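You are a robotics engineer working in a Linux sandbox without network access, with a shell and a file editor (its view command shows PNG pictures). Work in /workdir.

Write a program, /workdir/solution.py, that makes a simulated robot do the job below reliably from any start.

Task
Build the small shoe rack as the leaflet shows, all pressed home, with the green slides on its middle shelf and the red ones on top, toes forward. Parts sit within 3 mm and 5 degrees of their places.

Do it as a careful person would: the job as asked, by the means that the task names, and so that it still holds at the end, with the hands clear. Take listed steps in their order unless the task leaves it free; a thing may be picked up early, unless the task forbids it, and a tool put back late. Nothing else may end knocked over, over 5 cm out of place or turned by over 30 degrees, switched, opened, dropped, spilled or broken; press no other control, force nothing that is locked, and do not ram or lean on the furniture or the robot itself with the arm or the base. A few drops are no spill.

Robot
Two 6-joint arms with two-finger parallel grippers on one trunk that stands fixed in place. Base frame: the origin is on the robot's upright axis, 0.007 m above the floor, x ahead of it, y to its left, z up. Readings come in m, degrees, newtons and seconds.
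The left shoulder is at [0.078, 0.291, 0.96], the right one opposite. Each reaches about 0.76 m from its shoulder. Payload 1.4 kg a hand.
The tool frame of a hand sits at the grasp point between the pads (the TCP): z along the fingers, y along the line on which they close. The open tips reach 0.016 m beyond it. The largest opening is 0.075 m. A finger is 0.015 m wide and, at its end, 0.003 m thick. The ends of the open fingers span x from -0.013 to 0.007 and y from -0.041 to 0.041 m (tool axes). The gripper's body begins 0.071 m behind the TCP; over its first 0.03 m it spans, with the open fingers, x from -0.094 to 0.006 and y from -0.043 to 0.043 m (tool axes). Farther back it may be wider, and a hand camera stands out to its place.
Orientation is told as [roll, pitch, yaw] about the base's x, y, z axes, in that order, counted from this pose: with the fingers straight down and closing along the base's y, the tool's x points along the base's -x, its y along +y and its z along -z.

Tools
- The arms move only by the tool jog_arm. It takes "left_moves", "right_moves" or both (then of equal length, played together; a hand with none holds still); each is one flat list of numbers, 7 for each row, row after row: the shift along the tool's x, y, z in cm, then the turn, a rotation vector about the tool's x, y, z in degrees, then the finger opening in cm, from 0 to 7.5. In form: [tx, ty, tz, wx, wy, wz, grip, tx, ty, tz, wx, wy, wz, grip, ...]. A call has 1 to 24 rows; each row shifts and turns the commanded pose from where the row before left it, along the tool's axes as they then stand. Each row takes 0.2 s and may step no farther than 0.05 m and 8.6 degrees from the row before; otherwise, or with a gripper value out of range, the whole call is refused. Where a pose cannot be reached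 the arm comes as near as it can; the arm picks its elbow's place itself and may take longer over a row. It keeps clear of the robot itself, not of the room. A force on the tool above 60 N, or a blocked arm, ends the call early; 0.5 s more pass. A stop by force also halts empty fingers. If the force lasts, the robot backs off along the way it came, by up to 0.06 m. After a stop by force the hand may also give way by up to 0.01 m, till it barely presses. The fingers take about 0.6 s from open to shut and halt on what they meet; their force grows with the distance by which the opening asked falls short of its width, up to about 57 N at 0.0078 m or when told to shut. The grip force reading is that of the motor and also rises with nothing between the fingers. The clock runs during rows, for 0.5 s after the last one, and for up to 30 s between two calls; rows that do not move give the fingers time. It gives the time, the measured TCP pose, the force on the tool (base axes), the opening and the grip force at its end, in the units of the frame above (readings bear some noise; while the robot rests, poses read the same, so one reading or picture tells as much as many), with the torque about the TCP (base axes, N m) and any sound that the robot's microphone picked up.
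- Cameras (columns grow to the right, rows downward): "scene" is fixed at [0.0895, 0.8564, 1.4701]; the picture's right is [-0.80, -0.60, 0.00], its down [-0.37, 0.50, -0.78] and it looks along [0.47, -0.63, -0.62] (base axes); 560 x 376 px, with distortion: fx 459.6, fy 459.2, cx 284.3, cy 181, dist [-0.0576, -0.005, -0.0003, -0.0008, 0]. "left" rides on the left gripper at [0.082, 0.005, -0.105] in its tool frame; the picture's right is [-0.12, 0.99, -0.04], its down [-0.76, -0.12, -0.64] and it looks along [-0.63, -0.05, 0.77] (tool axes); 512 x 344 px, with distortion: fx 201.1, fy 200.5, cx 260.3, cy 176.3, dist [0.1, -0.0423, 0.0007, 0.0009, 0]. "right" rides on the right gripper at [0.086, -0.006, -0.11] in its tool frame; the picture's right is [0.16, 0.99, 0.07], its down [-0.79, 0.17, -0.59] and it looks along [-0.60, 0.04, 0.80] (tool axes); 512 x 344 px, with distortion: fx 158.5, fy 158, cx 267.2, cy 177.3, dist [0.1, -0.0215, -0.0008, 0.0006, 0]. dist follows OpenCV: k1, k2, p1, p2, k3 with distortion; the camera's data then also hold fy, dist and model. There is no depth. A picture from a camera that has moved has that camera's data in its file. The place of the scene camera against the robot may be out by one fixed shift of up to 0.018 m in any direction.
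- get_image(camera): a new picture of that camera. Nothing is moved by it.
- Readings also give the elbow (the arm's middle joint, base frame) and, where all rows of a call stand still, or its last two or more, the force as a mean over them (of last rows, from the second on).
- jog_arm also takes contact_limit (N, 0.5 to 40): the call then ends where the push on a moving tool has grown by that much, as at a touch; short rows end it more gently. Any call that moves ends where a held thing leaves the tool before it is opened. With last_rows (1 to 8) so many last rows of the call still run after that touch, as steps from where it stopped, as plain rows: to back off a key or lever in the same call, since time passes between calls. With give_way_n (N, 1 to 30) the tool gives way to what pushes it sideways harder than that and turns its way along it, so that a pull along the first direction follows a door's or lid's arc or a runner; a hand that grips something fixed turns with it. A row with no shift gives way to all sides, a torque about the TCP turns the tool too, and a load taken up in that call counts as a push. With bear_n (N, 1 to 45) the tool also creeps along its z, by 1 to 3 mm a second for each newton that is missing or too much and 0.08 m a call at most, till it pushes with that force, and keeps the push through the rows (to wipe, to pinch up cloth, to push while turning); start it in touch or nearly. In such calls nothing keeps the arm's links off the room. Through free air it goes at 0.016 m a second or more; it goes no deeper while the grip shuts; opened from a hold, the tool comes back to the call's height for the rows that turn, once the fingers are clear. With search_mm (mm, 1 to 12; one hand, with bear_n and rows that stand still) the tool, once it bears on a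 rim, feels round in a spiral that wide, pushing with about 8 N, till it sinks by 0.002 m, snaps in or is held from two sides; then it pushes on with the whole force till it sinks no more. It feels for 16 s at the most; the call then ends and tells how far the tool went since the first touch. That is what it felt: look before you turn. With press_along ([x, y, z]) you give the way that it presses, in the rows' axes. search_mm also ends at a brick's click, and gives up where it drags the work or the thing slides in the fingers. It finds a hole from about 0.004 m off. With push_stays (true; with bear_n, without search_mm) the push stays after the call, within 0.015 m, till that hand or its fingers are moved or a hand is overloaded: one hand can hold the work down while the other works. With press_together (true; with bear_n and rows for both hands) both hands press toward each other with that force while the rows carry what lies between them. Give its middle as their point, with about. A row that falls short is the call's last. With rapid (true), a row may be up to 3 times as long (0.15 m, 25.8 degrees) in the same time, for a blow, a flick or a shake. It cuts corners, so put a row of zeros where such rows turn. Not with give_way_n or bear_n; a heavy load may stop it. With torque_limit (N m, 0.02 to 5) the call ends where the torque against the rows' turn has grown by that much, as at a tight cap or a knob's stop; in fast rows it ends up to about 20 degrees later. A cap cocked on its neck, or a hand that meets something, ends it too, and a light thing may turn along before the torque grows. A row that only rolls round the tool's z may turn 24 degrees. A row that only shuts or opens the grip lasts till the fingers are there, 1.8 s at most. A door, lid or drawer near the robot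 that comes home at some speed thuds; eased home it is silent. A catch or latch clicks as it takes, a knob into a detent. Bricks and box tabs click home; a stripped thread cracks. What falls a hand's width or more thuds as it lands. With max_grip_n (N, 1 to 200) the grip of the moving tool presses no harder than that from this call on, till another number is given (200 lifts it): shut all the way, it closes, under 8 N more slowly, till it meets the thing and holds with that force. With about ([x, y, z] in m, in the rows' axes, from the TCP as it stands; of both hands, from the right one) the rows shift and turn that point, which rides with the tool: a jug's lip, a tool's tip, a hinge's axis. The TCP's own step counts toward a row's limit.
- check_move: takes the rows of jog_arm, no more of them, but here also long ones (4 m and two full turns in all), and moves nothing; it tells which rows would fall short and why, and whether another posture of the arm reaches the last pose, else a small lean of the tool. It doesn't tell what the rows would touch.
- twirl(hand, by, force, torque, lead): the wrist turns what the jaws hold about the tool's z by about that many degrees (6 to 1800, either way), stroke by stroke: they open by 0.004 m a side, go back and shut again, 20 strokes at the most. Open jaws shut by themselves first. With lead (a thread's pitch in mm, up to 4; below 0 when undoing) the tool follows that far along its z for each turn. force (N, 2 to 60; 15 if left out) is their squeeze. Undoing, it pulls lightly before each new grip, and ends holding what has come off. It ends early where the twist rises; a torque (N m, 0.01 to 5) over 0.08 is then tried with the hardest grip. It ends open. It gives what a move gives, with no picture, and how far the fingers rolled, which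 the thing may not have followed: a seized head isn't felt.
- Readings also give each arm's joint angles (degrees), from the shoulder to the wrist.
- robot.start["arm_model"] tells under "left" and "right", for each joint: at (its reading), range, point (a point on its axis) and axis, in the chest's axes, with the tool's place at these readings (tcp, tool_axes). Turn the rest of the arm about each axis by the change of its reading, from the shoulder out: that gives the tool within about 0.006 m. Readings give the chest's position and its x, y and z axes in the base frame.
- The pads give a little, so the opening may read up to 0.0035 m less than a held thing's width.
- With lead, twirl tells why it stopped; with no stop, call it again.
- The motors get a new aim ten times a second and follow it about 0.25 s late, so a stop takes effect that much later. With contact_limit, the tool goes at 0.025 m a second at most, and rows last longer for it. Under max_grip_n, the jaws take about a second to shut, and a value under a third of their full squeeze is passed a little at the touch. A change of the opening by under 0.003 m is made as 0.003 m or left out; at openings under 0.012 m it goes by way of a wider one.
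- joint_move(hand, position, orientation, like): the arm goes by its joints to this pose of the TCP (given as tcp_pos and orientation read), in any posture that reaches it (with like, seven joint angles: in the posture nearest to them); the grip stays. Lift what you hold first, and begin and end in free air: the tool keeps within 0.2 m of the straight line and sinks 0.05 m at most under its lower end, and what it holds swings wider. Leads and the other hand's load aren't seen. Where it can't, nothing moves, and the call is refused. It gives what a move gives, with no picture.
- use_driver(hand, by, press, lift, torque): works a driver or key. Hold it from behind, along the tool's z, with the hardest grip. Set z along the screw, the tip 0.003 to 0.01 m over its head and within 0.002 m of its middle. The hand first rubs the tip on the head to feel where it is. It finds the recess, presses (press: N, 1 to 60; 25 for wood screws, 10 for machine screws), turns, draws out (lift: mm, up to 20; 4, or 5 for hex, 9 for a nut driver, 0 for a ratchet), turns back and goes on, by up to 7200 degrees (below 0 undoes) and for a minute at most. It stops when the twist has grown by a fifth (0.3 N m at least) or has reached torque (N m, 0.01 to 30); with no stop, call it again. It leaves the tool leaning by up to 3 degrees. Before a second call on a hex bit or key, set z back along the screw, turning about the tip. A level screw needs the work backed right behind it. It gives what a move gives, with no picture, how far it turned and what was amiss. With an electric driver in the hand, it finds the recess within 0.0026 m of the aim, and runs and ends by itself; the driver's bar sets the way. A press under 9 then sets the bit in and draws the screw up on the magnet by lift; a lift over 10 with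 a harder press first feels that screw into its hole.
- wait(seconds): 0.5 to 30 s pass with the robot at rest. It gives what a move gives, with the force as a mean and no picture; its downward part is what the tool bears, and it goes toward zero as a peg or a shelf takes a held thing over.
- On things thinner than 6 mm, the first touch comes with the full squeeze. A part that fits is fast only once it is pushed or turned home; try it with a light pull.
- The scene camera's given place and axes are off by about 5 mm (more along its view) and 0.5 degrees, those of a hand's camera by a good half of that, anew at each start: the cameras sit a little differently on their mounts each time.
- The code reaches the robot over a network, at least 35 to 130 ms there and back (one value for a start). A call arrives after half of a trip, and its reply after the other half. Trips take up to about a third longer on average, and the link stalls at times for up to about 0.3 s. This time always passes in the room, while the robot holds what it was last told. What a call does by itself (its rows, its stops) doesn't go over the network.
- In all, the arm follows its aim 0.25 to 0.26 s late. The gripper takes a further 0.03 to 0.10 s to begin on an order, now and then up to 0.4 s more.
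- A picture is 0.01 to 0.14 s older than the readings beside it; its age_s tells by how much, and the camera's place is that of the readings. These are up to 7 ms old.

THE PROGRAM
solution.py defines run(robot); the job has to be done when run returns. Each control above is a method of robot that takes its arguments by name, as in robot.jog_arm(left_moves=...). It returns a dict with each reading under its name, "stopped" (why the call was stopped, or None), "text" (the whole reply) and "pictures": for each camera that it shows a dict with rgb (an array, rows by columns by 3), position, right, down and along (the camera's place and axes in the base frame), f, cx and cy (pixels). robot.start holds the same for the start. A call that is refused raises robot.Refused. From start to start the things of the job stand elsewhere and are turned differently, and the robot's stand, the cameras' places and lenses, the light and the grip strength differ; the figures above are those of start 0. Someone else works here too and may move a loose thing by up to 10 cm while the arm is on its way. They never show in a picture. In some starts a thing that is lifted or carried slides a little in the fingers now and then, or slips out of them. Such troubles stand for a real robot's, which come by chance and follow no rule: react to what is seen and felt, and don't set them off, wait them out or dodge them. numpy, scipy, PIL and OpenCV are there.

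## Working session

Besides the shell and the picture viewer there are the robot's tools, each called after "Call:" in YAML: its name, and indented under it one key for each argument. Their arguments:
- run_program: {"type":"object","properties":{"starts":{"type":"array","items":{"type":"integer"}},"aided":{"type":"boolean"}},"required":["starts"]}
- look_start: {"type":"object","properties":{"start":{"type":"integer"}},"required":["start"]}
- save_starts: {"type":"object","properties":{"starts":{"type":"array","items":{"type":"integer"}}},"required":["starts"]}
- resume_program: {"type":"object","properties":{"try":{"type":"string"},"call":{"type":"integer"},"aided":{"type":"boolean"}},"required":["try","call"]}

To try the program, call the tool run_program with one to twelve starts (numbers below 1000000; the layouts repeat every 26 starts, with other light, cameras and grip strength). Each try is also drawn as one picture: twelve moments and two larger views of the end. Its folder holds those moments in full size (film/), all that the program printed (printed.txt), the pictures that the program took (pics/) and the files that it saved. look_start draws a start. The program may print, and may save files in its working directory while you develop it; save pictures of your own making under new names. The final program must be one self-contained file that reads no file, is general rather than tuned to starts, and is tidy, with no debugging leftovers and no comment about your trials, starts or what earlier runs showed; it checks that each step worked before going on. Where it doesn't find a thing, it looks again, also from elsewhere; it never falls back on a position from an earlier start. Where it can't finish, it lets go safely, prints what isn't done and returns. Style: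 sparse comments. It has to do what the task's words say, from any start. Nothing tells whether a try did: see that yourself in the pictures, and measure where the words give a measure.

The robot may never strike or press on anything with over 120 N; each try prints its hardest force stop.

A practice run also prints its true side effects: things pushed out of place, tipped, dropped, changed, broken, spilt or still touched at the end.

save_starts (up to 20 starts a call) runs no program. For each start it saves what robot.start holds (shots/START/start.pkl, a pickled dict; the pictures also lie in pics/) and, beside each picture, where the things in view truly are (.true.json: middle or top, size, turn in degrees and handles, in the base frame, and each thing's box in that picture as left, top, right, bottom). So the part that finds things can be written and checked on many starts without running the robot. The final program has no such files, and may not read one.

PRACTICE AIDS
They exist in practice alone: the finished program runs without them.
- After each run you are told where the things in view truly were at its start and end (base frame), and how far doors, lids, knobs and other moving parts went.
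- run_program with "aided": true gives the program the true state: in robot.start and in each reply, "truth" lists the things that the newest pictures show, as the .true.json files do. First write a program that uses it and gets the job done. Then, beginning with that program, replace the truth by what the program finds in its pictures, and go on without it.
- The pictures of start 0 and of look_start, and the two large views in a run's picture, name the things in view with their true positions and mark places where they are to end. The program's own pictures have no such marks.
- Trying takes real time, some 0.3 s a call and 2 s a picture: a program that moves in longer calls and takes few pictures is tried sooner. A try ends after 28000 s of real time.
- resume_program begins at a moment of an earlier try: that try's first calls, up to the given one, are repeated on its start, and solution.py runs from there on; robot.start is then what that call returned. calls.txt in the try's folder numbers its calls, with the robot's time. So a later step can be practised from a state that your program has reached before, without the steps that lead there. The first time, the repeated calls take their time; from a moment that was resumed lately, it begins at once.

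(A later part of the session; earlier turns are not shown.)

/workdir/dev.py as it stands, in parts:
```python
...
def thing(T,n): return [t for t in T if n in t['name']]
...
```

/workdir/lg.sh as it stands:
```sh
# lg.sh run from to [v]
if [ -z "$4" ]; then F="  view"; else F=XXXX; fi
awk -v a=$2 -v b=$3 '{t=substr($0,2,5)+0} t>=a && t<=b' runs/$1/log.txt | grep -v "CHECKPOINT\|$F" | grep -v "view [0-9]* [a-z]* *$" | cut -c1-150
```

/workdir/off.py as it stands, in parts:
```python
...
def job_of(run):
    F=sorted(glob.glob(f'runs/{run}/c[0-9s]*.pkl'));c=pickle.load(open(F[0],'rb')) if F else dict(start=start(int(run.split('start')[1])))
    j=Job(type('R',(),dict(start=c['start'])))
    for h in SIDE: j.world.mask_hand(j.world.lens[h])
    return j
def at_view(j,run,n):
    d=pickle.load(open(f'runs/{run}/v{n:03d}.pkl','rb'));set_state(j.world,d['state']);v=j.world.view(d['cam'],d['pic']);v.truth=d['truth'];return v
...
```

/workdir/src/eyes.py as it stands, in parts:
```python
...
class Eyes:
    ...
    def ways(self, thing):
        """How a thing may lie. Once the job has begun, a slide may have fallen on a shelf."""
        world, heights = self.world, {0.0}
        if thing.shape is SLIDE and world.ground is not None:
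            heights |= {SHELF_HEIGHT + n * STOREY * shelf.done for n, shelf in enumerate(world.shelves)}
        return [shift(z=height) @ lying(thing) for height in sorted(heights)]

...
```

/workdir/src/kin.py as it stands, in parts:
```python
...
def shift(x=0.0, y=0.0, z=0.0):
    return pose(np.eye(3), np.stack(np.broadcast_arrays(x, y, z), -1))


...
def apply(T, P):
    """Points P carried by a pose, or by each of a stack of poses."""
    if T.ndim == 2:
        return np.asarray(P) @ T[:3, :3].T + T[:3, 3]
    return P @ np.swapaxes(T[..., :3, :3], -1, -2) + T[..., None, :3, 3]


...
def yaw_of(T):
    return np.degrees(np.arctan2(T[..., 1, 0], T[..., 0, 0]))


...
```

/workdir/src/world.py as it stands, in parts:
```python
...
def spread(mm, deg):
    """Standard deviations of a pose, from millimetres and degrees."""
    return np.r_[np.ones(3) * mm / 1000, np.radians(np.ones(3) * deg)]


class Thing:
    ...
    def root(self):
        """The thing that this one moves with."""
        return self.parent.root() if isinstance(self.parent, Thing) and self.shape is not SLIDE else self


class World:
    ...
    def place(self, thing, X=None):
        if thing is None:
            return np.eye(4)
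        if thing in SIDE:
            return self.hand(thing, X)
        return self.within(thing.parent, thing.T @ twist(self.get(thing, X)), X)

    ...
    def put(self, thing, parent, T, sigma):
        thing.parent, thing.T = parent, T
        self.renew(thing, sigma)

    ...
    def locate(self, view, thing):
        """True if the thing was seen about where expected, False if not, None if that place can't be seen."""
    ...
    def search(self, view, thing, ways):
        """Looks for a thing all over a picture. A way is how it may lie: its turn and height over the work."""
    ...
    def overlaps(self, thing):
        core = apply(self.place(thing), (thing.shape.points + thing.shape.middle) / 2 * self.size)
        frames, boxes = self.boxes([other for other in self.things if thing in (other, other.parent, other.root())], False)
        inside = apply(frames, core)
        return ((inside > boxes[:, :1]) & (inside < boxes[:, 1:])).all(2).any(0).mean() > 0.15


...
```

Call:
run_program:
  starts: [206,239,240,241,242,243,244,245,246,247]
  aided: true

```text
start 206: the program ran to its end; ended at 964 s after 761 calls; force stops 0; side effects: kr top was dropped, not set down; picture: runs/056_start206/film.png
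truly, at the start (base frame, m): small blue shelf middle [0.468, 0.116, 0.775], turned 83.0 degrees; small green slide middle [0.282, -0.264, 0.785], turned 6.0 degrees; small green slide middle [0.5, 0.516, 0.785], turned 5.0 degrees; small red slide middle [0.43, -0.271, 0.785], turned -169.0 degrees; small red slide middle [0.35, 0.515, 0.785], turned 41.0 degrees; small cream shelf middle [0.418, 0.379, 0.775], turned -172.0 degrees; small pink shelf middle [0.374, -0.127, 0.775], turned 173.0 degrees; short tube middle [0.298, 0.015, 0.83], turned 97.0 degrees; short tube middle [0.251, 0.026, 0.83], turned -1.0 degrees; short tube middle [0.313, 0.085, 0.83], turned 145.0 degrees; short tube middle [0.265, 0.095, 0.83], turned -171.0 degrees; short tube middle [0.328, 0.155, 0.83], turned 40.0 degrees; short tube middle [0.28, 0.165, 0.83], turned -22.0 degrees; short tube middle [0.343, 0.225, 0.83], turned 35.0 degrees; short tube middle [0.295, 0.235, 0.83], turned 155.0 degrees; tube block middle [0.297, 0.125, 0.773], turned 78.0 degrees
truly, at the end (base frame, m): small blue shelf middle [0.469, 0.113, 0.775], turned 83.0 degrees; small green slide middle [0.475, 0.169, 0.948], turned 174.0 degrees; small green slide middle [0.462, 0.056, 0.948], turned 174.0 degrees; small red slide middle [0.43, -0.271, 0.785], turned -169.0 degrees; small red slide middle [0.35, 0.515, 0.785], turned 41.0 degrees; small cream shelf middle [0.469, 0.113, 0.907], turned -97.0 degrees; small pink shelf middle [0.367, -0.265, 0.792], turned 177.0 degrees; short tube middle [0.389, -0.019, 0.975], turned 27.0 degrees; short tube middle [0.421, 0.259, 0.975], turned 109.0 degrees; short tube middle [0.548, 0.245, 0.975], turned -135.0 degrees; short tube middle [0.516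, -0.034, 0.975], turned -151.0 degrees; short tube middle [0.389, -0.019, 0.843], turned -30.0 degrees; short tube middle [0.421, 0.259, 0.843], turned -32.0 degrees; short tube middle [0.548, 0.245, 0.843], turned 116.0 degrees; short tube middle [0.516, -0.034, 0.843], turned -140.0 degrees; tube block middle [0.301, 0.124, 0.773], turned 78.0 degrees
FAILED at 13 Trouble('no hand can take the pink shelf')
['a move ended early: stopped in row 8 (right hand):', 'no hand can take the pink shelf', 'no hand can take the pink shelf', 'no hand can take the pink shelf', 'no hand can take the pink shelf', 'no hand can take the pink shelf', 'no hand can take the pink shelf']
cpu 208 MB 617

start 239: the program ran to its end; ended at 985 s after 770 calls; force stops 0; side effects: none; picture: runs/056_start239/film.png
truly, at the start (base frame, m): small blue shelf middle [0.532, -0.069, 0.764], turned -99.0 degrees; small green slide middle [0.44, -0.453, 0.774], turned 144.0 degrees; small green slide middle [0.631, 0.295, 0.774], turned -22.0 degrees; small red slide middle [0.293, -0.4, 0.774], turned 167.0 degrees; small red slide middle [0.484, 0.34, 0.774], turned 159.0 degrees; small cream shelf middle [0.478, 0.205, 0.759], turned -13.0 degrees; small pink shelf middle [0.408, -0.297, 0.764], turned -15.0 degrees; short tube middle [0.356, -0.139, 0.818], turned -152.0 degrees; short tube middle [0.31, -0.126, 0.818], turned 9.0 degrees; short tube middle [0.375, -0.072, 0.818], turned -153.0 degrees; short tube middle [0.329, -0.059, 0.818], turned 166.0 degrees; short tube middle [0.393, -0.005, 0.818], turned 10.0 degrees; short tube middle [0.347, 0.008, 0.818], turned -73.0 degrees; short tube middle [0.411, 0.062, 0.818], turned -91.0 degrees;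 short tube middle [0.365, 0.075, 0.818], turned 107.0 degrees; tube block middle [0.361, -0.032, 0.762], turned 75.0 degrees
truly, at the end (base frame, m): small blue shelf middle [0.539, -0.067, 0.764], turned -100.0 degrees; small green slide middle [0.548, -0.011, 0.933], turned 170.0 degrees; small green slide middle [0.53, -0.121, 0.933], turned 171.0 degrees; small red slide middle [0.529, -0.122, 1.062], turned 171.0 degrees; small red slide middle [0.549, -0.012, 1.062], turned 171.0 degrees; small cream shelf middle [0.539, -0.067, 0.893], turned -100.0 degrees; small pink shelf middle [0.539, -0.067, 1.022], turned 80.0 degrees; short tube middle [0.501, 0.078, 0.959], turned -116.0 degrees; short tube middle [0.455, -0.192, 0.959], turned -76.0 degrees; short tube middle [0.578, -0.213, 0.959], turned 109.0 degrees; short tube middle [0.455, -0.192, 0.83], turned 112.0 degrees; short tube middle [0.5, 0.078, 0.83], turned 15.0 degrees; short tube middle [0.623, 0.057, 0.959], turned -53.0 degrees; short tube middle [0.578, -0.213, 0.83], turned -173.0 degrees; short tube middle [0.623, 0.057, 0.83], turned 142.0 degrees; tube block middle [0.364, -0.032, 0.762], turned 74.0 degrees
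DONE
["the red slide isn't seen where it should be"]
cpu 115 MB 431

start 240: the program ran to its end; ended at 932 s after 724 calls; force stops 0; side effects: none; picture: runs/056_start240/film.png
truly, at the start (base frame, m): small blue shelf middle [0.426, 0.019, 0.775], turned 80.0 degrees; small green slide middle [0.366, 0.446, 0.784], turned -17.0 degrees; small green slide middle [0.388, -0.333, 0.784], turned -7.0 degrees; small red slide middle [0.522, 0.411, 0.784], turned 174.0 degrees; small red slide middle [0.221, -0.331, 0.784], turned 171.0 degrees; small cream shelf middle [0.364, 0.323, 0.77], turned 171.0 degrees; small pink shelf middle [0.348, -0.21, 0.775], turned 173.0 degrees; short tube middle [0.274, -0.046, 0.826], turned -25.0 degrees; short tube middle [0.231, -0.031, 0.826], turned -79.0 degrees; short tube middle [0.295, 0.018, 0.826], turned -58.0 degrees; short tube middle [0.252, 0.032, 0.826], turned -132.0 degrees; short tube middle [0.316, 0.081, 0.826], turned 110.0 degrees; short tube middle [0.273, 0.095, 0.826], turned 48.0 degrees; short tube middle [0.338, 0.144, 0.826], turned 86.0 degrees; short tube middle [0.294, 0.159, 0.826], turned 83.0 degrees; tube block middle [0.284, 0.057, 0.773], turned 72.0 degrees
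truly, at the end (base frame, m): small blue shelf middle [0.423, 0.018, 0.775], turned 80.0 degrees; small green slide middle [0.414, -0.033, 0.937], turned 170.0 degrees; small green slide middle [0.433, 0.071, 0.937], turned 170.0 degrees; small red slide middle [0.413, -0.034, 1.061], turned 170.0 degrees; small red slide middle [0.432, 0.071, 1.061], turned 170.0 degrees; small cream shelf middle [0.423, 0.018, 0.899], turned 80.0 degrees; small pink shelf middle [0.423, 0.018, 1.023], turned -100.0 degrees; short tube middle [0.387, 0.158, 0.962], turned 59.0 degrees; short tube middle [0.341, -0.1, 0.962], turned -129.0 degrees; short tube middle [0.459, -0.121, 0.962], turned -80.0 degrees; short tube middle [0.341, -0.1, 0.838], turned 163.0 degrees; short tube middle [0.387, 0.158, 0.838], turned 71.0 degrees; short tube middle [0.505, 0.137, 0.962], turned 145.0 degrees; short tube middle [0.459, -0.121, 0.838], turned -25.0 degrees; short tube middle [0.505, 0.137, 0.838], turned 166.0 degrees
DONE
[]
cpu 126 MB 430

start 241: the program ran to its end; ended at 1030 s after 802 calls; force stops 0; side effects: none; picture: runs/056_start241/film.png
truly, at the start (base frame, m): small blue shelf middle [0.552, -0.068, 0.767], turned -71.0 degrees; small green slide middle [0.426, -0.48, 0.776], turned 39.0 degrees; small green slide middle [0.539, 0.323, 0.776], turned 20.0 degrees; small red slide middle [0.378, 0.284, 0.776], turned 171.0 degrees; small red slide middle [0.727, -0.423, 0.776], turned 4.0 degrees; small cream shelf middle [0.472, 0.172, 0.767], turned -163.0 degrees; small pink shelf middle [0.524, -0.311, 0.767], turned -161.0 degrees; short tube middle [0.415, -0.195, 0.817], turned -93.0 degrees; short tube middle [0.371,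 -0.2, 0.817], turned -144.0 degrees; short tube middle [0.408, -0.131, 0.817], turned -152.0 degrees; short tube middle [0.364, -0.135, 0.817], turned -7.0 degrees; short tube middle [0.402, -0.066, 0.817], turned 72.0 degrees; short tube middle [0.357, -0.071, 0.817], turned -176.0 degrees; short tube middle [0.395, -0.002, 0.817], turned 161.0 degrees; short tube middle [0.351, -0.006, 0.817], turned 52.0 degrees; tube block middle [0.383, -0.101, 0.765], turned 96.0 degrees
truly, at the end (base frame, m): small blue shelf middle [0.553, -0.069, 0.767], turned -71.0 degrees; small green slide middle [0.538, -0.021, 0.924], turned -162.0 degrees; small green slide middle [0.569, -0.119, 0.924], turned -162.0 degrees; small red slide middle [0.537, -0.02, 1.045], turned -161.0 degrees; small red slide middle [0.568, -0.119, 1.045], turned -162.0 degrees; small cream shelf middle [0.553, -0.069, 0.887], turned 109.0 degrees; small pink shelf middle [0.553, -0.069, 1.007], turned -71.0 degrees; short tube middle [0.457, 0.033, 0.949], turned -110.0 degrees; short tube middle [0.538, -0.209, 0.949], turned 139.0 degrees; short tube middle [0.567, 0.07, 0.949], turned -140.0 degrees; short tube middle [0.457, 0.033, 0.828], turned -9.0 degrees; short tube middle [0.538, -0.209, 0.828], turned 99.0 degrees; short tube middle [0.648, -0.172, 0.949], turned 168.0 degrees; short tube middle [0.648, -0.172, 0.828], turned 39.0 degrees; short tube middle [0.567, 0.07, 0.828], turned 155.0 degrees; tube block middle [0.386, -0.1, 0.765], turned 96.0 degrees
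DONE
[]
cpu 124 MB 440

start 242: the program ran to its end; ended at 888 s after 721 calls; force stops 0; side effects: none; picture: runs/056_start242/film.png
truly, at the start (base frame, m): small blue shelf middle [0.487, -0.007, 0.773], turned -110.0 degrees; small green slide middle [0.414, -0.359, 0.783], turned 169.0 degrees; small green slide middle [0.63, 0.378, 0.783], turned -152.0 degrees; small red slide middle [0.276, -0.337, 0.783], turned 143.0 degrees; small red slide middle [0.442, 0.423, 0.783], turned 172.0 degrees; small cream shelf middle [0.394, -0.234, 0.773], turned -14.0 degrees; small pink shelf middle [0.473, 0.272, 0.773], turned 166.0 degrees; short tube middle [0.344, -0.04, 0.825], turned 144.0 degrees; short tube middle [0.299, -0.03, 0.825], turned -85.0 degrees; short tube middle [0.358, 0.025, 0.825], turned 127.0 degrees; short tube middle [0.313, 0.035, 0.825], turned -105.0 degrees; short tube middle [0.372, 0.091, 0.825], turned 32.0 degrees; short tube middle [0.327, 0.1, 0.825], turned 140.0 degrees; short tube middle [0.386, 0.156, 0.825], turned 168.0 degrees; short tube middle [0.341, 0.166, 0.825], turned 29.0 degrees; tube block middle [0.342, 0.063, 0.771], turned 78.0 degrees
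truly, at the end (base frame, m): small blue shelf middle [0.49, -0.009, 0.773], turned -111.0 degrees; small green slide middle [0.471, -0.058, 0.936], turned 159.0 degrees; small green slide middle [0.511, 0.04, 0.936], turned 160.0 degrees; small red slide middle [0.469, -0.06, 1.06], turned 158.0 degrees; small red slide middle [0.509, 0.041, 1.06], turned 159.0 degrees; small cream shelf middle [0.49, -0.009, 0.897], turned 69.0 degrees; small pink shelf middle [0.49, -0.009, 1.022], turned 69.0 degrees; short tube middle [0.592, 0.092, 0.837], turned -90.0 degrees; short tube middle [0.387, -0.111, 0.837], turned -49.0 degrees; short tube middle [0.499, -0.154, 0.837], turned 81.0 degrees; short tube middle [0.48, 0.135, 0.837], turned -159.0 degrees; short tube middle [0.498, -0.154, 0.961], turned -22.0 degrees; short tube middle [0.593, 0.092, 0.961], turned -159.0 degrees; short tube middle [0.386, -0.111, 0.961], turned 160.0 degrees; short tube middle [0.481, 0.135, 0.961], turned 110.0 degrees
DONE
['a move ended early: stopped in row 5 (left hand): ']
cpu 115 MB 447

start 243: the program ran to its end; ended at 1040 s after 830 calls; force stops 0; side effects: none; picture: runs/056_start243/film.png
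truly, at the start (base frame, m): small blue shelf middle [0.478, 0.017, 0.761], turned -105.0 degrees; small green slide middle [0.238, -0.347, 0.771], turned 133.0 degrees; small green slide middle [0.383, -0.369, 0.771], turned 161.0 degrees; small red slide middle [0.482, 0.422, 0.771], turned 6.0 degrees; small red slide middle [0.618, 0.381, 0.771], turned 0.0 degrees; small cream shelf middle [0.374, -0.221, 0.761], turned 164.0 degrees; small pink shelf middle [0.504, 0.277, 0.761], turned 165.0 degrees; short tube middle [0.32, -0.043, 0.817], turned -52.0 degrees; short tube middle [0.274, -0.027, 0.817], turned 52.0 degrees; short tube middle [0.344, 0.025, 0.817], turned -85.0 degrees; short tube middle [0.298, 0.042, 0.817], turned 17.0 degrees; short tube middle [0.368, 0.094, 0.817], turned 12.0 degrees; short tube middle [0.322, 0.11, 0.817], turned 173.0 degrees; short tube middle [0.392, 0.162, 0.817], turned -160.0 degrees; short tube middle [0.345, 0.178, 0.817], turned 145.0 degrees; tube block middle [0.333, 0.068, 0.759], turned 71.0 degrees
truly, at the end (base frame, m): small blue shelf middle [0.478, 0.018, 0.761], turned -105.0 degrees; small green slide middle [0.463, -0.037, 0.937], turned 164.0 degrees; small green slide middle [0.495, 0.072, 0.937], turned 165.0 degrees; small red slide middle [0.493, 0.074, 1.072], turned 165.0 degrees; small red slide middle [0.463, -0.039, 1.072], turned 165.0 degrees; small cream shelf middle [0.478, 0.018, 0.895], turned -105.0 degrees; small pink shelf middle [0.478, 0.018, 1.03], turned 75.0 degrees; short tube middle [0.578, 0.138, 0.83], turned 56.0 degrees; short tube middle [0.378, -0.103, 0.83], turned 101.0 degrees; short tube middle [0.503, -0.137, 0.83], turned 145.0 degrees; short tube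 middle [0.453, 0.172, 0.83], turned -25.0 degrees; short tube middle [0.378, -0.103, 0.964], turned -15.0 degrees; short tube middle [0.503, -0.137, 0.964], turned 102.0 degrees; short tube middle [0.453, 0.172, 0.964], turned -154.0 degrees; short tube middle [0.579, 0.138, 0.964], turned -151.0 degrees
DONE
['the green slide lies off its place', 'a move ended early: stopped in row 5 (right hand):']
cpu 144 MB 424

start 244: the program ran to its end; ended at 622 s after 483 calls; force stops 0; side effects: none; picture: runs/056_start244/film.png
truly, at the start (base frame, m): small blue shelf middle [0.468, 0.098, 0.774], turned -85.0 degrees; small green slide middle [0.499, -0.275, 0.784], turned -175.0 degrees; small green slide middle [0.454, 0.47, 0.784], turned -155.0 degrees; small red slide middle [0.303, -0.326, 0.784], turned 33.0 degrees; small red slide middle [0.213, 0.483, 0.784], turned 88.0 degrees; small cream shelf middle [0.399, 0.325, 0.774], turned -175.0 degrees; small pink shelf middle [0.441, -0.164, 0.774], turned -173.0 degrees; short tube middle [0.342, -0.021, 0.828], turned 21.0 degrees; short tube middle [0.294, -0.024, 0.828], turned 21.0 degrees; short tube middle [0.338, 0.048, 0.828], turned -86.0 degrees; short tube middle [0.291, 0.046, 0.828], turned 67.0 degrees; short tube middle [0.335, 0.118, 0.828], turned 107.0 degrees; short tube middle [0.287, 0.116, 0.828], turned -39.0 degrees; short tube middle [0.331, 0.188, 0.828], turned 170.0 degrees; short tube middle [0.283, 0.185, 0.828], turned -171.0 degrees; tube block middle [0.313, 0.082, 0.772], turned 93.0 degrees
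truly, at the end (base frame, m): small blue shelf middle [0.473, 0.099, 0.774], turned -85.0 degrees; small green slide middle [0.499, -0.275, 0.784], turned -175.0 degrees; small green slide middle [0.454, 0.47, 0.784], turned -155.0 degrees; small red slide middle [0.303, -0.326, 0.784], turned 33.0 degrees; small red slide middle [0.213, 0.483, 0.784], turned 88.0 degrees; small cream shelf middle [0.473, 0.099, 0.904], turned 95.0 degrees; small pink shelf middle [0.441, -0.164, 0.774], turned -173.0 degrees; short tube middle [0.343, -0.022, 0.828], turned 21.0 degrees; short tube middle [0.295, -0.024, 0.828], turned 21.0 degrees; short tube middle [0.339, 0.048, 0.828], turned -87.0 degrees; short tube middle [0.291, 0.046, 0.828], turned 67.0 degrees; short tube middle [0.422, -0.043, 0.84], turned 153.0 degrees; short tube middle [0.398, 0.231, 0.84], turned -67.0 degrees; short tube middle [0.547, -0.032, 0.84], turned -117.0 degrees; short tube middle [0.523, 0.242, 0.84], turned -65.0 degrees
FAILED at 5 Trouble("the green slide isn't seen where it should be")
['the cream shelf has moved', "the green slide isn't seen where it should be", "the green slide isn't seen where it should be", "the green slide isn't seen where it should be", "the green slide isn't seen where it should be", "the green slide isn't seen where it should be", "the green slide isn't seen where it should be", "the green slide isn't seen where it should be"]
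cpu 108 MB 534

start 245: the program ran to its end; ended at 1084 s after 847 calls; force stops 0; side effects: none; picture: runs/056_start245/film.png
truly, at the start (base frame, m): small blue shelf middle [0.473, 0.004, 0.766], turned -92.0 degrees; small green slide middle [0.37, 0.43, 0.776], turned -173.0 degrees; small green slide middle [0.514, 0.412, 0.776], turned 6.0 degrees; small red slide middle [0.286, -0.363, 0.776], turned -8.0 degrees; small red slide middle [0.52, -0.381, 0.776], turned 3.0 degrees; small cream shelf middle [0.429, 0.285, 0.766], turned 175.0 degrees; small pink shelf middle [0.378, -0.234, 0.766], turned 180.0 degrees; short tube middle [0.298, -0.066, 0.82], turned -98.0 degrees; short tube middle [0.252, -0.054, 0.82], turned 123.0 degrees; short tube middle [0.315, 0.001, 0.82], turned 134.0 degrees; short tube middle [0.269, 0.013, 0.82], turned -48.0 degrees; short tube middle [0.332, 0.068, 0.82], turned 84.0 degrees; short tube middle [0.286, 0.08, 0.82], turned 126.0 degrees; short tube middle [0.349, 0.135, 0.82], turned -159.0 degrees; short tube middle [0.303, 0.147, 0.82], turned 28.0 degrees; tube block middle [0.301, 0.04, 0.764], turned 76.0 degrees
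truly, at the end (base frame, m): small blue shelf middle [0.469, 0.005, 0.766], turned -90.0 degrees; small green slide middle [0.469, 0.059, 0.934], turned 179.0 degrees; small green slide middle [0.47, -0.052, 0.934], turned -180.0 degrees; small red slide middle [0.468, -0.052, 1.063], turned 180.0 degrees; small red slide middle [0.469, 0.059, 1.063], turned 179.0 degrees; small cream shelf middle [0.469, 0.005, 0.895], turned 89.0 degrees; small pink shelf middle [0.469, 0.005, 1.023], turned -91.0 degrees; short tube middle [0.409, 0.142, 0.96], turned 7.0 degrees; short tube middle [0.406, -0.131, 0.96], turned 78.0 degrees; short tube middle [0.53, -0.132, 0.96], turned 103.0 degrees; short tube middle [0.406, -0.131, 0.832], turned -79.0 degrees; short tube middle [0.409, 0.142, 0.832], turned 37.0 degrees; short tube middle [0.533, 0.14, 0.96], turned -130.0 degrees; short tube middle [0.53, -0.132, 0.832], turned -175.0 degrees; short tube middle [0.533, 0.14, 0.832], turned 117.0 degrees
DONE
['a move ended early: stopped in row 9 (left hand): ']
cpu 153 MB 420

start 246: the program ran to its end; ended at 1025 s after 773 calls; force stops 0; side effects: none; picture: runs/056_start246/film.png
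truly, at the start (base frame, m): small blue shelf middle [0.505, -0.05, 0.774], turned -76.0 degrees; small green slide middle [0.634, -0.411, 0.784], turned 55.0 degrees; small green slide middle [0.482, -0.449, 0.784], turned 34.0 degrees; small red slide middle [0.431, 0.323, 0.784], turned -170.0 degrees; small red slide middle [0.258, 0.293, 0.784], turned -157.0 degrees; small cream shelf middle [0.392, 0.182, 0.774], turned 14.0 degrees; small pink shelf middle [0.454, -0.314, 0.768], turned -163.0 degrees; short tube middle [0.417, -0.184, 0.83], turned 152.0 degrees; short tube middle [0.37, -0.2, 0.83], turned 111.0 degrees; short tube middle [0.394, -0.115, 0.83], turned 26.0 degrees; short tube middle [0.347, -0.132, 0.83], turned -2.0 degrees; short tube middle [0.37, -0.047, 0.83], turned 22.0 degrees; short tube middle [0.323, -0.063, 0.83], turned 29.0 degrees; short tube middle [0.346, 0.022, 0.83], turned 3.0 degrees; short tube middle [0.299, 0.006, 0.83], turned -32.0 degrees; tube block middle [0.358, -0.089, 0.772], turned 109.0 degrees
truly, at the end (base frame, m): small blue shelf middle [0.501, -0.054, 0.774], turned -75.0 degrees; small green slide middle [0.517, -0.109, 0.95], turned -165.0 degrees; small green slide middle [0.486, 0.002, 0.95], turned -165.0 degrees; small red slide middle [0.485, 0.002, 1.085], turned -165.0 degrees; small red slide middle [0.517, -0.11, 1.085], turned -165.0 degrees; small cream shelf middle [0.501, -0.054, 0.909], turned -75.0 degrees; small pink shelf middle [0.501, -0.054, 1.044], turned -75.0 degrees; short tube middle [0.475, -0.208, 0.978], turned 148.0 degrees; short tube middle [0.601, -0.175, 0.978], turned 92.0 degrees; short tube middle [0.527, 0.101, 0.978], turned 37.0 degrees; short tube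 middle [0.401, 0.067, 0.978], turned 7.0 degrees; short tube middle [0.475, -0.208, 0.843], turned 2.0 degrees; short tube middle [0.402, 0.068, 0.843], turned 55.0 degrees; short tube middle [0.527, 0.101, 0.843], turned 99.0 degrees; tube block middle [0.36, -0.089, 0.772], turned 109.0 degrees; rack board middle [0.451, -0.064, 0.752], turned -76.0 degrees
DONE
[]
cpu 138 MB 615

start 247: the program ran to its end; ended at 1164 s after 870 calls; force stops 0; side effects: none; picture: runs/056_start247/film.png
truly, at the start (base frame, m): small blue shelf middle [0.532, -0.005, 0.774], turned -103.0 degrees; small green slide middle [0.495, 0.393, 0.785], turned -4.0 degrees; small green slide middle [0.644, 0.363, 0.785], turned 0.0 degrees; small red slide middle [0.291, -0.343, 0.785], turned -26.0 degrees; small red slide middle [0.462, -0.393, 0.785], turned -14.0 degrees; small cream shelf middle [0.526, 0.251, 0.774], turned 167.0 degrees; small pink shelf middle [0.407, -0.245, 0.774], turned 164.0 degrees; short tube middle [0.362, -0.072, 0.829], turned 126.0 degrees; short tube middle [0.315, -0.06, 0.829], turned -171.0 degrees; short tube middle [0.379, -0.003, 0.829], turned 29.0 degrees; short tube middle [0.332, 0.009, 0.829], turned -159.0 degrees; short tube middle [0.396, 0.066, 0.829], turned 130.0 degrees; short tube middle [0.349, 0.077, 0.829], turned -121.0 degrees; short tube middle [0.413, 0.135, 0.829], turned -142.0 degrees; short tube middle [0.365, 0.146, 0.829], turned -45.0 degrees; tube block middle [0.364, 0.037, 0.772], turned 76.0 degrees
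truly, at the end (base frame, m): small blue shelf middle [0.534, -0.007, 0.774], turned -103.0 degrees; small green slide middle [0.547, 0.048, 0.947], turned 167.0 degrees; small green slide middle [0.521, -0.062, 0.947], turned 167.0 degrees; small red slide middle [0.522, -0.064, 1.078], turned 166.0 degrees; small red slide middle [0.548, 0.047, 1.078], turned 167.0 degrees; small cream shelf middle [0.534, -0.007, 0.906], turned -103.0 degrees; small pink shelf middle [0.534, -0.007, 1.038], turned -103.0 degrees; short tube middle [0.564, -0.158, 0.973], turned 66.0 degrees; short tube middle [0.441, -0.128, 0.973], turned 99.0 degrees; short tube middle [0.505, 0.143, 0.973], turned 89.0 degrees; short tube middle [0.441, -0.128, 0.842], turned -174.0 degrees; short tube middle [0.505, 0.143, 0.842], turned 116.0 degrees; short tube middle [0.628, 0.114, 0.973], turned -119.0 degrees; short tube middle [0.564, -0.158, 0.842], turned 113.0 degrees
DONE
["the green slide isn't seen where it should be", "the tube block isn't seen where it should be", "the tube block isn't seen where it should be"]
cpu 151 MB 429
```

```bash
cd /workdir; grep -n "TROUBLE\|STEP" runs/056_start244/log.txt | cut -c1-100 | sed -n 5,10p; head -9 runs/056_start244/log.txt | cut -c1-200;  bash lg.sh 056_start244 345 440 v | cut -c1-170 | head -40
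```

```text
141:[  232 #170] STEP 4 the cream shelf
145:[  239 #174] TROUBLE the cream shelf has moved
203:[  345 #252] STEP 5 a green slide
207:[  353 #256] TROUBLE the green slide isn't seen where it should be
231:[  390 #288] TROUBLE the green slide isn't seen where it should be
255:[  429 #320] TROUBLE the green slide isn't seen where it should be
[   15 #7]   view 1 scene sh0(577,1.00,0.1) sh1(387,0.92,0.1) S:sh2=False BL3(513,0.82,0.3) gr4(134,0.96,0.1) S:gr5=False re6(107,0.88,0.3) re7(66,0.79,0.3)
[   15 #7]   view 2 left sh1(542,1.00,1.4) sh0(488,1.00,0.5) S:sh2=False BL3(253,0.94,1.1) gr4(122,1.00,0.9) S:gr5=False
[   15 #7]   view 3 right sh1(540,0.95,1.2) sh0(186,0.99,0.2) S:sh2=541,1.00 !BL3(0,0.00,0.0) S:tu3=False S:gr5=112,0.96
[   28 #12]   view 4 scene sh0(578,1.00,0.1) sh1(378,0.90,0.1) sh2(71,0.95,0.4) BL3(486,0.83,0.1) gr4(135,0.98,0.1) re6(99,0.81,0.2) re7(77,0.81,0.3)
[   28 #12]   view 5 left sh1(548,0.99,1.0) sh2(545,0.97,0.8) BL3(238,0.89,0.8) gr5(79,0.99,0.3) re7(64,0.98,0.7)
[   28 #12]   view 6 right sh1(588,0.99,1.4) sh0(482,0.99,0.5) sh2(204,0.99,0.7) BL3(357,0.88,0.7) gr4(71,0.89,1.1)
[   35 #17]   view 7 scene sh0(578,1.00,0.2) sh1(376,0.90,0.1) BL3(479,0.83,0.1) gr4(134,0.96,0.1) re6(101,0.83,0.2) re7(80,0.82,0.3)
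[   35 #17]   view 8 left sh0(555,1.00,0.6) sh1(580,0.98,0.4) sh2(165,1.00,0.6) BL3(405,0.91,0.7) gr4(113,0.98,0.4) re6(116,0.87,2.0)
[   35 #17]   view 9 right sh2(554,0.98,0.4) sh1(485,0.95,0.9) gr5(116,0.97,0.5) re7(124,0.93,1.4)
[  345 #252] STEP 5 a green slide
[  350 #253] > take left green slide4 tilt 25
[  353 #256]   view 121 scene bl1(290,0.97,0.2) cr0(286,0.96,1.4)
[  353 #256] TROUBLE the green slide isn't seen where it should be
[  353 #256] > draw_back
[  356 #258] > review
[  360 #263]   view 122 scene bl1(311,0.96,0.3) cr0(226,0.93,1.0) BL3(234,0.76,0.2) re6(105,0.86,0.2) re7(69,0.80,0.4)
[  360 #263]   view 123 left cr0(559,0.98,1.6) bl1(252,0.90,2.4) gr5(41,1.00,0.6)
[  360 #263]   view 124 right pi2(525,0.99,0.6) bl1(372,0.91,0.5) cr0(389,0.83,1.5) BL3(159,0.84,0.8)
[  366 #268]   view 125 scene cr0(395,0.92,0.4) bl1(307,0.94,0.2) BL3(247,0.79,0.2) re6(103,0.84,0.3) re7(79,0.81,0.4)
[  366 #268]   view 126 left cr0(541,0.92,0.9) pi2(299,1.00,0.7) bl1(114,0.75,0.7) BL3(228,0.89,0.6) re7(56,0.98,0.6)
[  366 #268]   view 127 right cr0(524,0.90,0.5) pi2(200,1.00,1.9) bl1(242,0.86,0.5) BL3(178,0.92,0.9)
[  373 #274]   view 128 scene cr0(317,0.95,0.3) bl1(311,0.96,0.1) BL3(253,0.81,0.1) re6(102,0.84,0.2) re7(77,0.79,0.2)
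[  373 #274]   view 129 left cr0(484,0.97,0.8) bl1(276,0.94,0.5) BL3(263,0.96,0.7) re6(116,0.89,1.4)
[  373 #274]   view 130 right pi2(562,1.00,0.6) cr0(274,0.89,0.2) bl1(260,0.83,0.8) re7(119,0.89,0.9)
[  373 #276]   view 131 scene cr0(315,0.95,0.2) bl1(308,0.95,0.1) BL3(250,0.80,0.1) re6(106,0.87,0.2) re7(81,0.83,0.2)
[  373 #276]   view 132 left cr0(471,0.94,0.3) bl1(276,0.93,0.3) BL3(265,0.96,0.4) re6(118,0.90,0.4)
[  373 #276]   view 133 right pi2(560,1.00,0.1) cr0(270,0.89,0.2) bl1(263,0.84,0.5) re7(123,0.92,0.5)
[  378 #280]   view 134 scene bl1(191,0.95,0.1) cr0(92,0.96,0.2) BL3(270,0.80,0.1) re6(108,0.89,0.1) re7(58,0.77,0.1)
[  378 #280]   view 135 left cr0(321,0.99,2.1) bl1(310,0.97,0.9) pi2(97,0.98,1.0) BL3(338,0.94,0.5) re6(126,0.95,0.5)
[  378 #280]   view 136 right pi2(562,1.00,0.5) cr0(270,0.89,0.3) bl1(264,0.85,0.4) re7(124,0.93,0.3)
[  382 #284]   view 137 scene bl1(190,0.94,0.1) cr0(90,0.94,0.2) BL3(265,0.78,0.1) re6(112,0.92,0.1) re7(52,0.70,0.1)
[  382 #284]   view 138 left cr0(319,0.99,0.5) bl1(305,0.95,0.4) pi2(99,1.00,0.5) BL3(336,0.93,0.2) re6(127,0.96,0.3)
[  388 #285] > take left green slide4 tilt 25
[  390 #288]   view 141 scene bl1(288,0.97,0.1) cr0(292,0.97,0.2)
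[  390 #288] TROUBLE the green slide isn't seen where it should be
[  390 #288] > draw_back
[  393 #290] > review
[  398 #295]   view 142 scene bl1(312,0.96,0.1) cr0(230,0.97,0.5) BL3(234,0.75,0.1) re6(104,0.85,0.2) re7(70,0.80,0.5)
[  398 #295]   view 143 left cr0(564,0.99,1.0) bl1(259,0.91,0.6) gr5(41,1.00,0.4)
[  398 #295]   view 144 right pi2(528,0.99,0.5) bl1(376,0.92,0.3) cr0(431,0.87,0.7) BL3(180,0.91,0.9)
[  404 #300]   view 145 scene cr0(397,0.93,0.2) bl1(306,0.94,0.2) BL3(253,0.81,0.2) re6(99,0.81,0.3) re7(83,0.84,0.4)
[  404 #300]   view 146 left cr0(528,0.90,0.5) pi2(300,1.00,0.2) bl1(118,0.78,0.4) BL3(219,0.88,0.6) re7(48,0.92,0.4)
[  404 #300]   view 147 right cr0(536,0.91,0.2) pi2(202,0.99,1.7) bl1(244,0.87,0.3) BL3(178,0.91,0.6)
[  411 #306]   view 148 scene cr0(317,0.96,0.2) bl1(306,0.94,0.1) BL3(256,0.82,0.1) re6(101,0.83,0.2) re7(78,0.80,0.3)
[  411 #306]   view 149 left cr0(470,0.95,0.7) bl1(271,0.92,0.3) BL3(276,0.96,0.4) re6(118,0.90,1.2)
[  411 #306]   view 150 right pi2(561,0.99,0.7) cr0(276,0.88,0.3) bl1(267,0.85,0.5) re7(128,0.96,0.6)
[  411 #308]   view 151 scene cr0(316,0.96,0.1) bl1(306,0.94,0.1) BL3(255,0.82,0.1) re6(106,0.87,0.2) re7(81,0.84,0.2)
[  411 #308]   view 152 left cr0(468,0.94,0.2) bl1(273,0.92,0.2) BL3(275,0.96,0.3) re6(119,0.91,0.4)
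[  411 #308]   view 153 right pi2(560,0.99,0.1) cr0(270,0.89,0.1) bl1(270,0.86,0.3) re7(129,0.96,0.4)
```

```bash
cd /workdir && bash lg.sh 056_start244 232 262 v | cut -c1-200 | head -24; python - <<'E'
from off import *
j=job_of('056_start244');w=j.world
for n in (80,84,85,86,87,88,89,90,91,92,93,95,121):
    v=at_view(j,'056_start244',n);print(n,[(w.place(s)[:3,3].round(3),round(yaw_of(w.place(s)))) for s in w.slides[:2]])
E
```

```text
[  232 #170] STEP 4 the cream shelf
[  236 #171] > take left cream shelf0 tilt 42
[  239 #174]   view 82 left bl1(111,0.97,1.8) !cr0(51,0.13,1.4) !cr0(55,0.15,0.9) !cr0(166,0.41,2.2) cr0(462,1.00,3.8)
[  239 #174]   view 83 scene bl1(158,0.98,0.2) !cr0(71,0.21,0.2) !cr0(72,0.21,0.2) !cr0(176,0.52,2.0) cr0(401,0.99,0.4)
[  239 #174] TROUBLE the cream shelf has moved
[  239 #174] > draw_back
[  242 #176] > review
[  246 #181]   view 84 scene cr0(569,0.99,0.2) bl1(375,0.98,0.3) BL3(239,0.76,0.3) gr4(135,0.97,0.2) !gr5(0,0.00,0.0) S:gr5=132,0.99 re6(109,0.89,0.3)
[  246 #181]   view 85 left cr0(529,1.00,0.6) bl1(513,0.99,1.3) pi2(212,1.00,0.9) gr4(60,0.88,0.3) gr5(37,0.97,3.6)
[  246 #181]   view 86 right pi2(528,1.00,1.2) bl1(457,0.99,1.2) cr0(146,0.99,0.3) BL3(168,0.86,0.8)
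[  254 #186]   view 87 scene cr0(572,0.99,0.3) bl1(369,0.97,0.1) BL3(246,0.80,0.3) re6(100,0.82,0.2) re7(81,0.83,0.4)
[  254 #186]   view 88 left bl1(534,0.99,0.7) pi2(485,0.98,0.4) BL3(229,0.88,1.3) re7(55,0.93,0.6)
[  254 #186]   view 89 right bl1(499,0.96,0.7) cr0(445,0.96,0.5) pi2(197,0.97,0.3) BL3(169,0.86,0.7)
[  257 #187] > take left cream shelf0 tilt 45
[  260 #190]   view 90 left bl1(114,0.97,1.9) cr0(459,0.99,1.4)
[  260 #190]   view 91 scene bl1(225,0.98,0.1) cr0(365,0.99,0.2)
[  262 #193]   view 92 left bl1(107,0.97,1.4) cr0(399,0.97,1.5)
[  262 #193]   view 93 scene bl1(177,0.98,0.1) cr0(289,0.98,0.1)
80 [(array([0.452, 0.466, 0.755]), -155), (array([ 0.495, -0.279,  0.755]), -175)]
84 [(array([0.452, 0.466, 0.755]), -155), (array([ 0.495, -0.279,  0.755]), -175)]
85 [(array([0.452, 0.466, 0.755]), -155), (array([ 0.495, -0.279,  0.755]), -175)]
86 [(array([0.452, 0.466, 0.755]), -155), (array([ 0.495, -0.279,  0.755]), -175)]
87 [(array([0.452, 0.466, 0.756]), -155), (array([0.452, 0.467, 0.756]), -155)]
88 [(array([0.452, 0.466, 0.756]), -155), (array([0.452, 0.467, 0.756]), -155)]
89 [(array([0.452, 0.466, 0.756]), -155), (array([0.452, 0.467, 0.756]), -155)]
90 [(array([0.452, 0.466, 0.756]), -155), (array([0.452, 0.467, 0.756]), -155)]
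91 [(array([0.452, 0.466, 0.756]), -155), (array([0.452, 0.467, 0.756]), -155)]
92 [(array([0.451, 0.466, 0.756]), -155), (array([0.451, 0.467, 0.756]), -155)]
93 [(array([0.451, 0.466, 0.756]), -155), (array([0.451, 0.467, 0.756]), -155)]
95 [(array([0.451, 0.466, 0.755]), -155), (array([0.451, 0.467, 0.756]), -155)]
121 [(array([0.451, 0.466, 0.756]), -155), (array([0.451, 0.467, 0.756]), -155)]
```

```bash
cd /workdir && sed -n 85,130p src/shapes.py; python - <<'E'
from off import *
j=job_of('056_start244');w=j.world
v=at_view(j,'056_start244',87);a,b=w.slides[:2]
def frac(thing):
    core = apply(w.place(thing), (thing.shape.points + thing.shape.middle) / 2 * w.size)
    frames, boxes = w.boxes([other for other in w.things if thing in (other, other.parent, other.root())], False)
    inside = apply(frames, core)
    return ((inside > boxes[:, :1]) & (inside < boxes[:, 1:])).all(2).any(0).mean()
print(frac(b),w.overlaps(b))
for dz in(-3,-2,-1,0,1,2,3,5,10,20,30):
    w.put(b,None,shift(z=dz/1000)@w.place(a),spread(1,1));print(dz,round(frac(b),2),end=' | ')
v=at_view(j,'056_start244',84)
for s in w.shelves: w.locate(v,s)
w.locate(v,a);r=w.search(v,b,j.eyes.ways(b));print(r,w.place(b)[:3,3],w.place(a)[:3,3],frac(b))
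E
```

```text
    """Heel, toe and strap."""
    arc = rz(np.arange(0, 111, 10))[:, :2, 0]
    under, over = np.array([0.0024, 0.0003, 0.0058]), np.array([0.0152, 0.0122, 0.0154])
    layers = (under, 0.0014), (under + 0.0025, 0), (over, 0), (over + 0.0025, 0.0038)
    sole = [[[x, side * y, np.interp(x, [-0.067, 0.03, 0.067], heights)] for heights, inset in layers for side in (1, -1)
             for x, y in [*([at, 0] + arc * [np.sign(at) * (long - inset), wide - inset]), (-0.02, 0.0237 - inset)]]
            for at, long, wide in ((-0.0421, 0.025, 0.0232), (0.0383, 0.0284, 0.0269))]
    strap = [[x, side * 0.0279 * y, 0.0049 + rise * z] for y, z in np.abs(arc[:10]) ** 0.8 for side in (1, -1)
             for x, rise in zip(STRAP, (0.0453, 0.0368))]
    return [np.array(piece) for piece in sole + [strap]]


class Shape:
    """Edges to look for, and boxes (low, high corner) that hide or stop other things."""

    def __init__(self, pieces, step, inset, boxes, pattern=None):
        self.pieces, self.step, self.inset, self.pattern = pieces, step, inset, pattern
        self.boxes = np.array(boxes, float)
        self.middle = (self.boxes[:, 0].min(0) + self.boxes[:, 1].max(0)) / 2
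        grids = [combinations(*[np.linspace(a, b, int((b - a) / 0.03) + 2) for a, b in box.T]) for box in self.boxes]
        self.points = np.vstack([np.stack(g, 1) for g in grids])
        marks = self.points if pattern is None else pattern[:, :3]
        self.marks = marks[np.random.default_rng(0).permutation(len(marks))[:40]]

    def edges(self, eye, squash=1.0):
        if self.pattern is not None and eye[2] > 0.12 * length(eye):
            return self.pattern
        return silhouette([piece * [1, squash, 1] for piece in self.pieces], eye, self.step)


PLATE_BOX = [[*-SHELF_HALF, -SKIRT], [*SHELF_HALF, 0]]
BLOCK_BOX = [[*-BLOCK_HALF, 0], [*BLOCK_HALF, BLOCK_HEIGHT]]
BOSS = np.vstack([ring(BOSS_RADIUS, 0), ring(BOSS_RADIUS, -SHELF_HEIGHT)])
SHELF = Shape([box_corners(*PLATE_BOX)] + [c + BOSS for c in CORNERS], 0.003, 0.0035,
              [PLATE_BOX] + [[c - [0.011, 0.011, SHELF_HEIGHT], c + [0.011, 0.011, 0]] for c in CORNERS], shelf_pattern())
TUBE = Shape([np.vstack([ring(TUBE_RADIUS, 0), ring(TUBE_RADIUS, TUBE_LENGTH)])], 0.002, 0.002,
             [[[-0.0075, -0.0075, 0], [0.0075, 0.0075, TUBE_LENGTH]]])
BLOCK = Shape([box_corners(*BLOCK_BOX)], 0.003, 0.004, [BLOCK_BOX])
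SLIDE = Shape(slide_pieces(), 0.0025, 0.005, [[[-SLIDE_HALF, -0.022, 0], [SLIDE_HALF, 0.022, SOLE]],
                                             [[STRAP[0], -0.027, 0], [STRAP[1], 0.027, 0.032]],
                                             [[STRAP[0], -0.018, 0], [STRAP[1], 0.018, SLIDE_HEIGHT]]])

# A finger's sections along the tool's z: where its back edge lies and how thick it is at its front.
FINGER_Z = np.array([-0.072, -0.056, -0.040, -0.020, -0.008, 0.0, 0.007, 0.013, 0.016])
FINGER_BACK = np.array([-0.068, -0.056, -0.0437, -0.0304, -0.023, -0.0178, -0.0114, -0.0059, -0.002])
FINGER_THICK = np.array([0.029, 0.028, 0.0198, 0.0111, 0.0069, 0.0057, 0.0045, 0.0034, 0.003])
0.9 True
-3 0.9 | -2 0.9 | -1 0.9 | 0 0.9 | 1 0.9 | 2 0.9 | 3 0.8 | 5 0.8 | 10 0.8 | 20 0.7 | 30 0.4 | True [0.4238 0.493  0.7846] [0.452  0.4664 0.7547] 0.0
```

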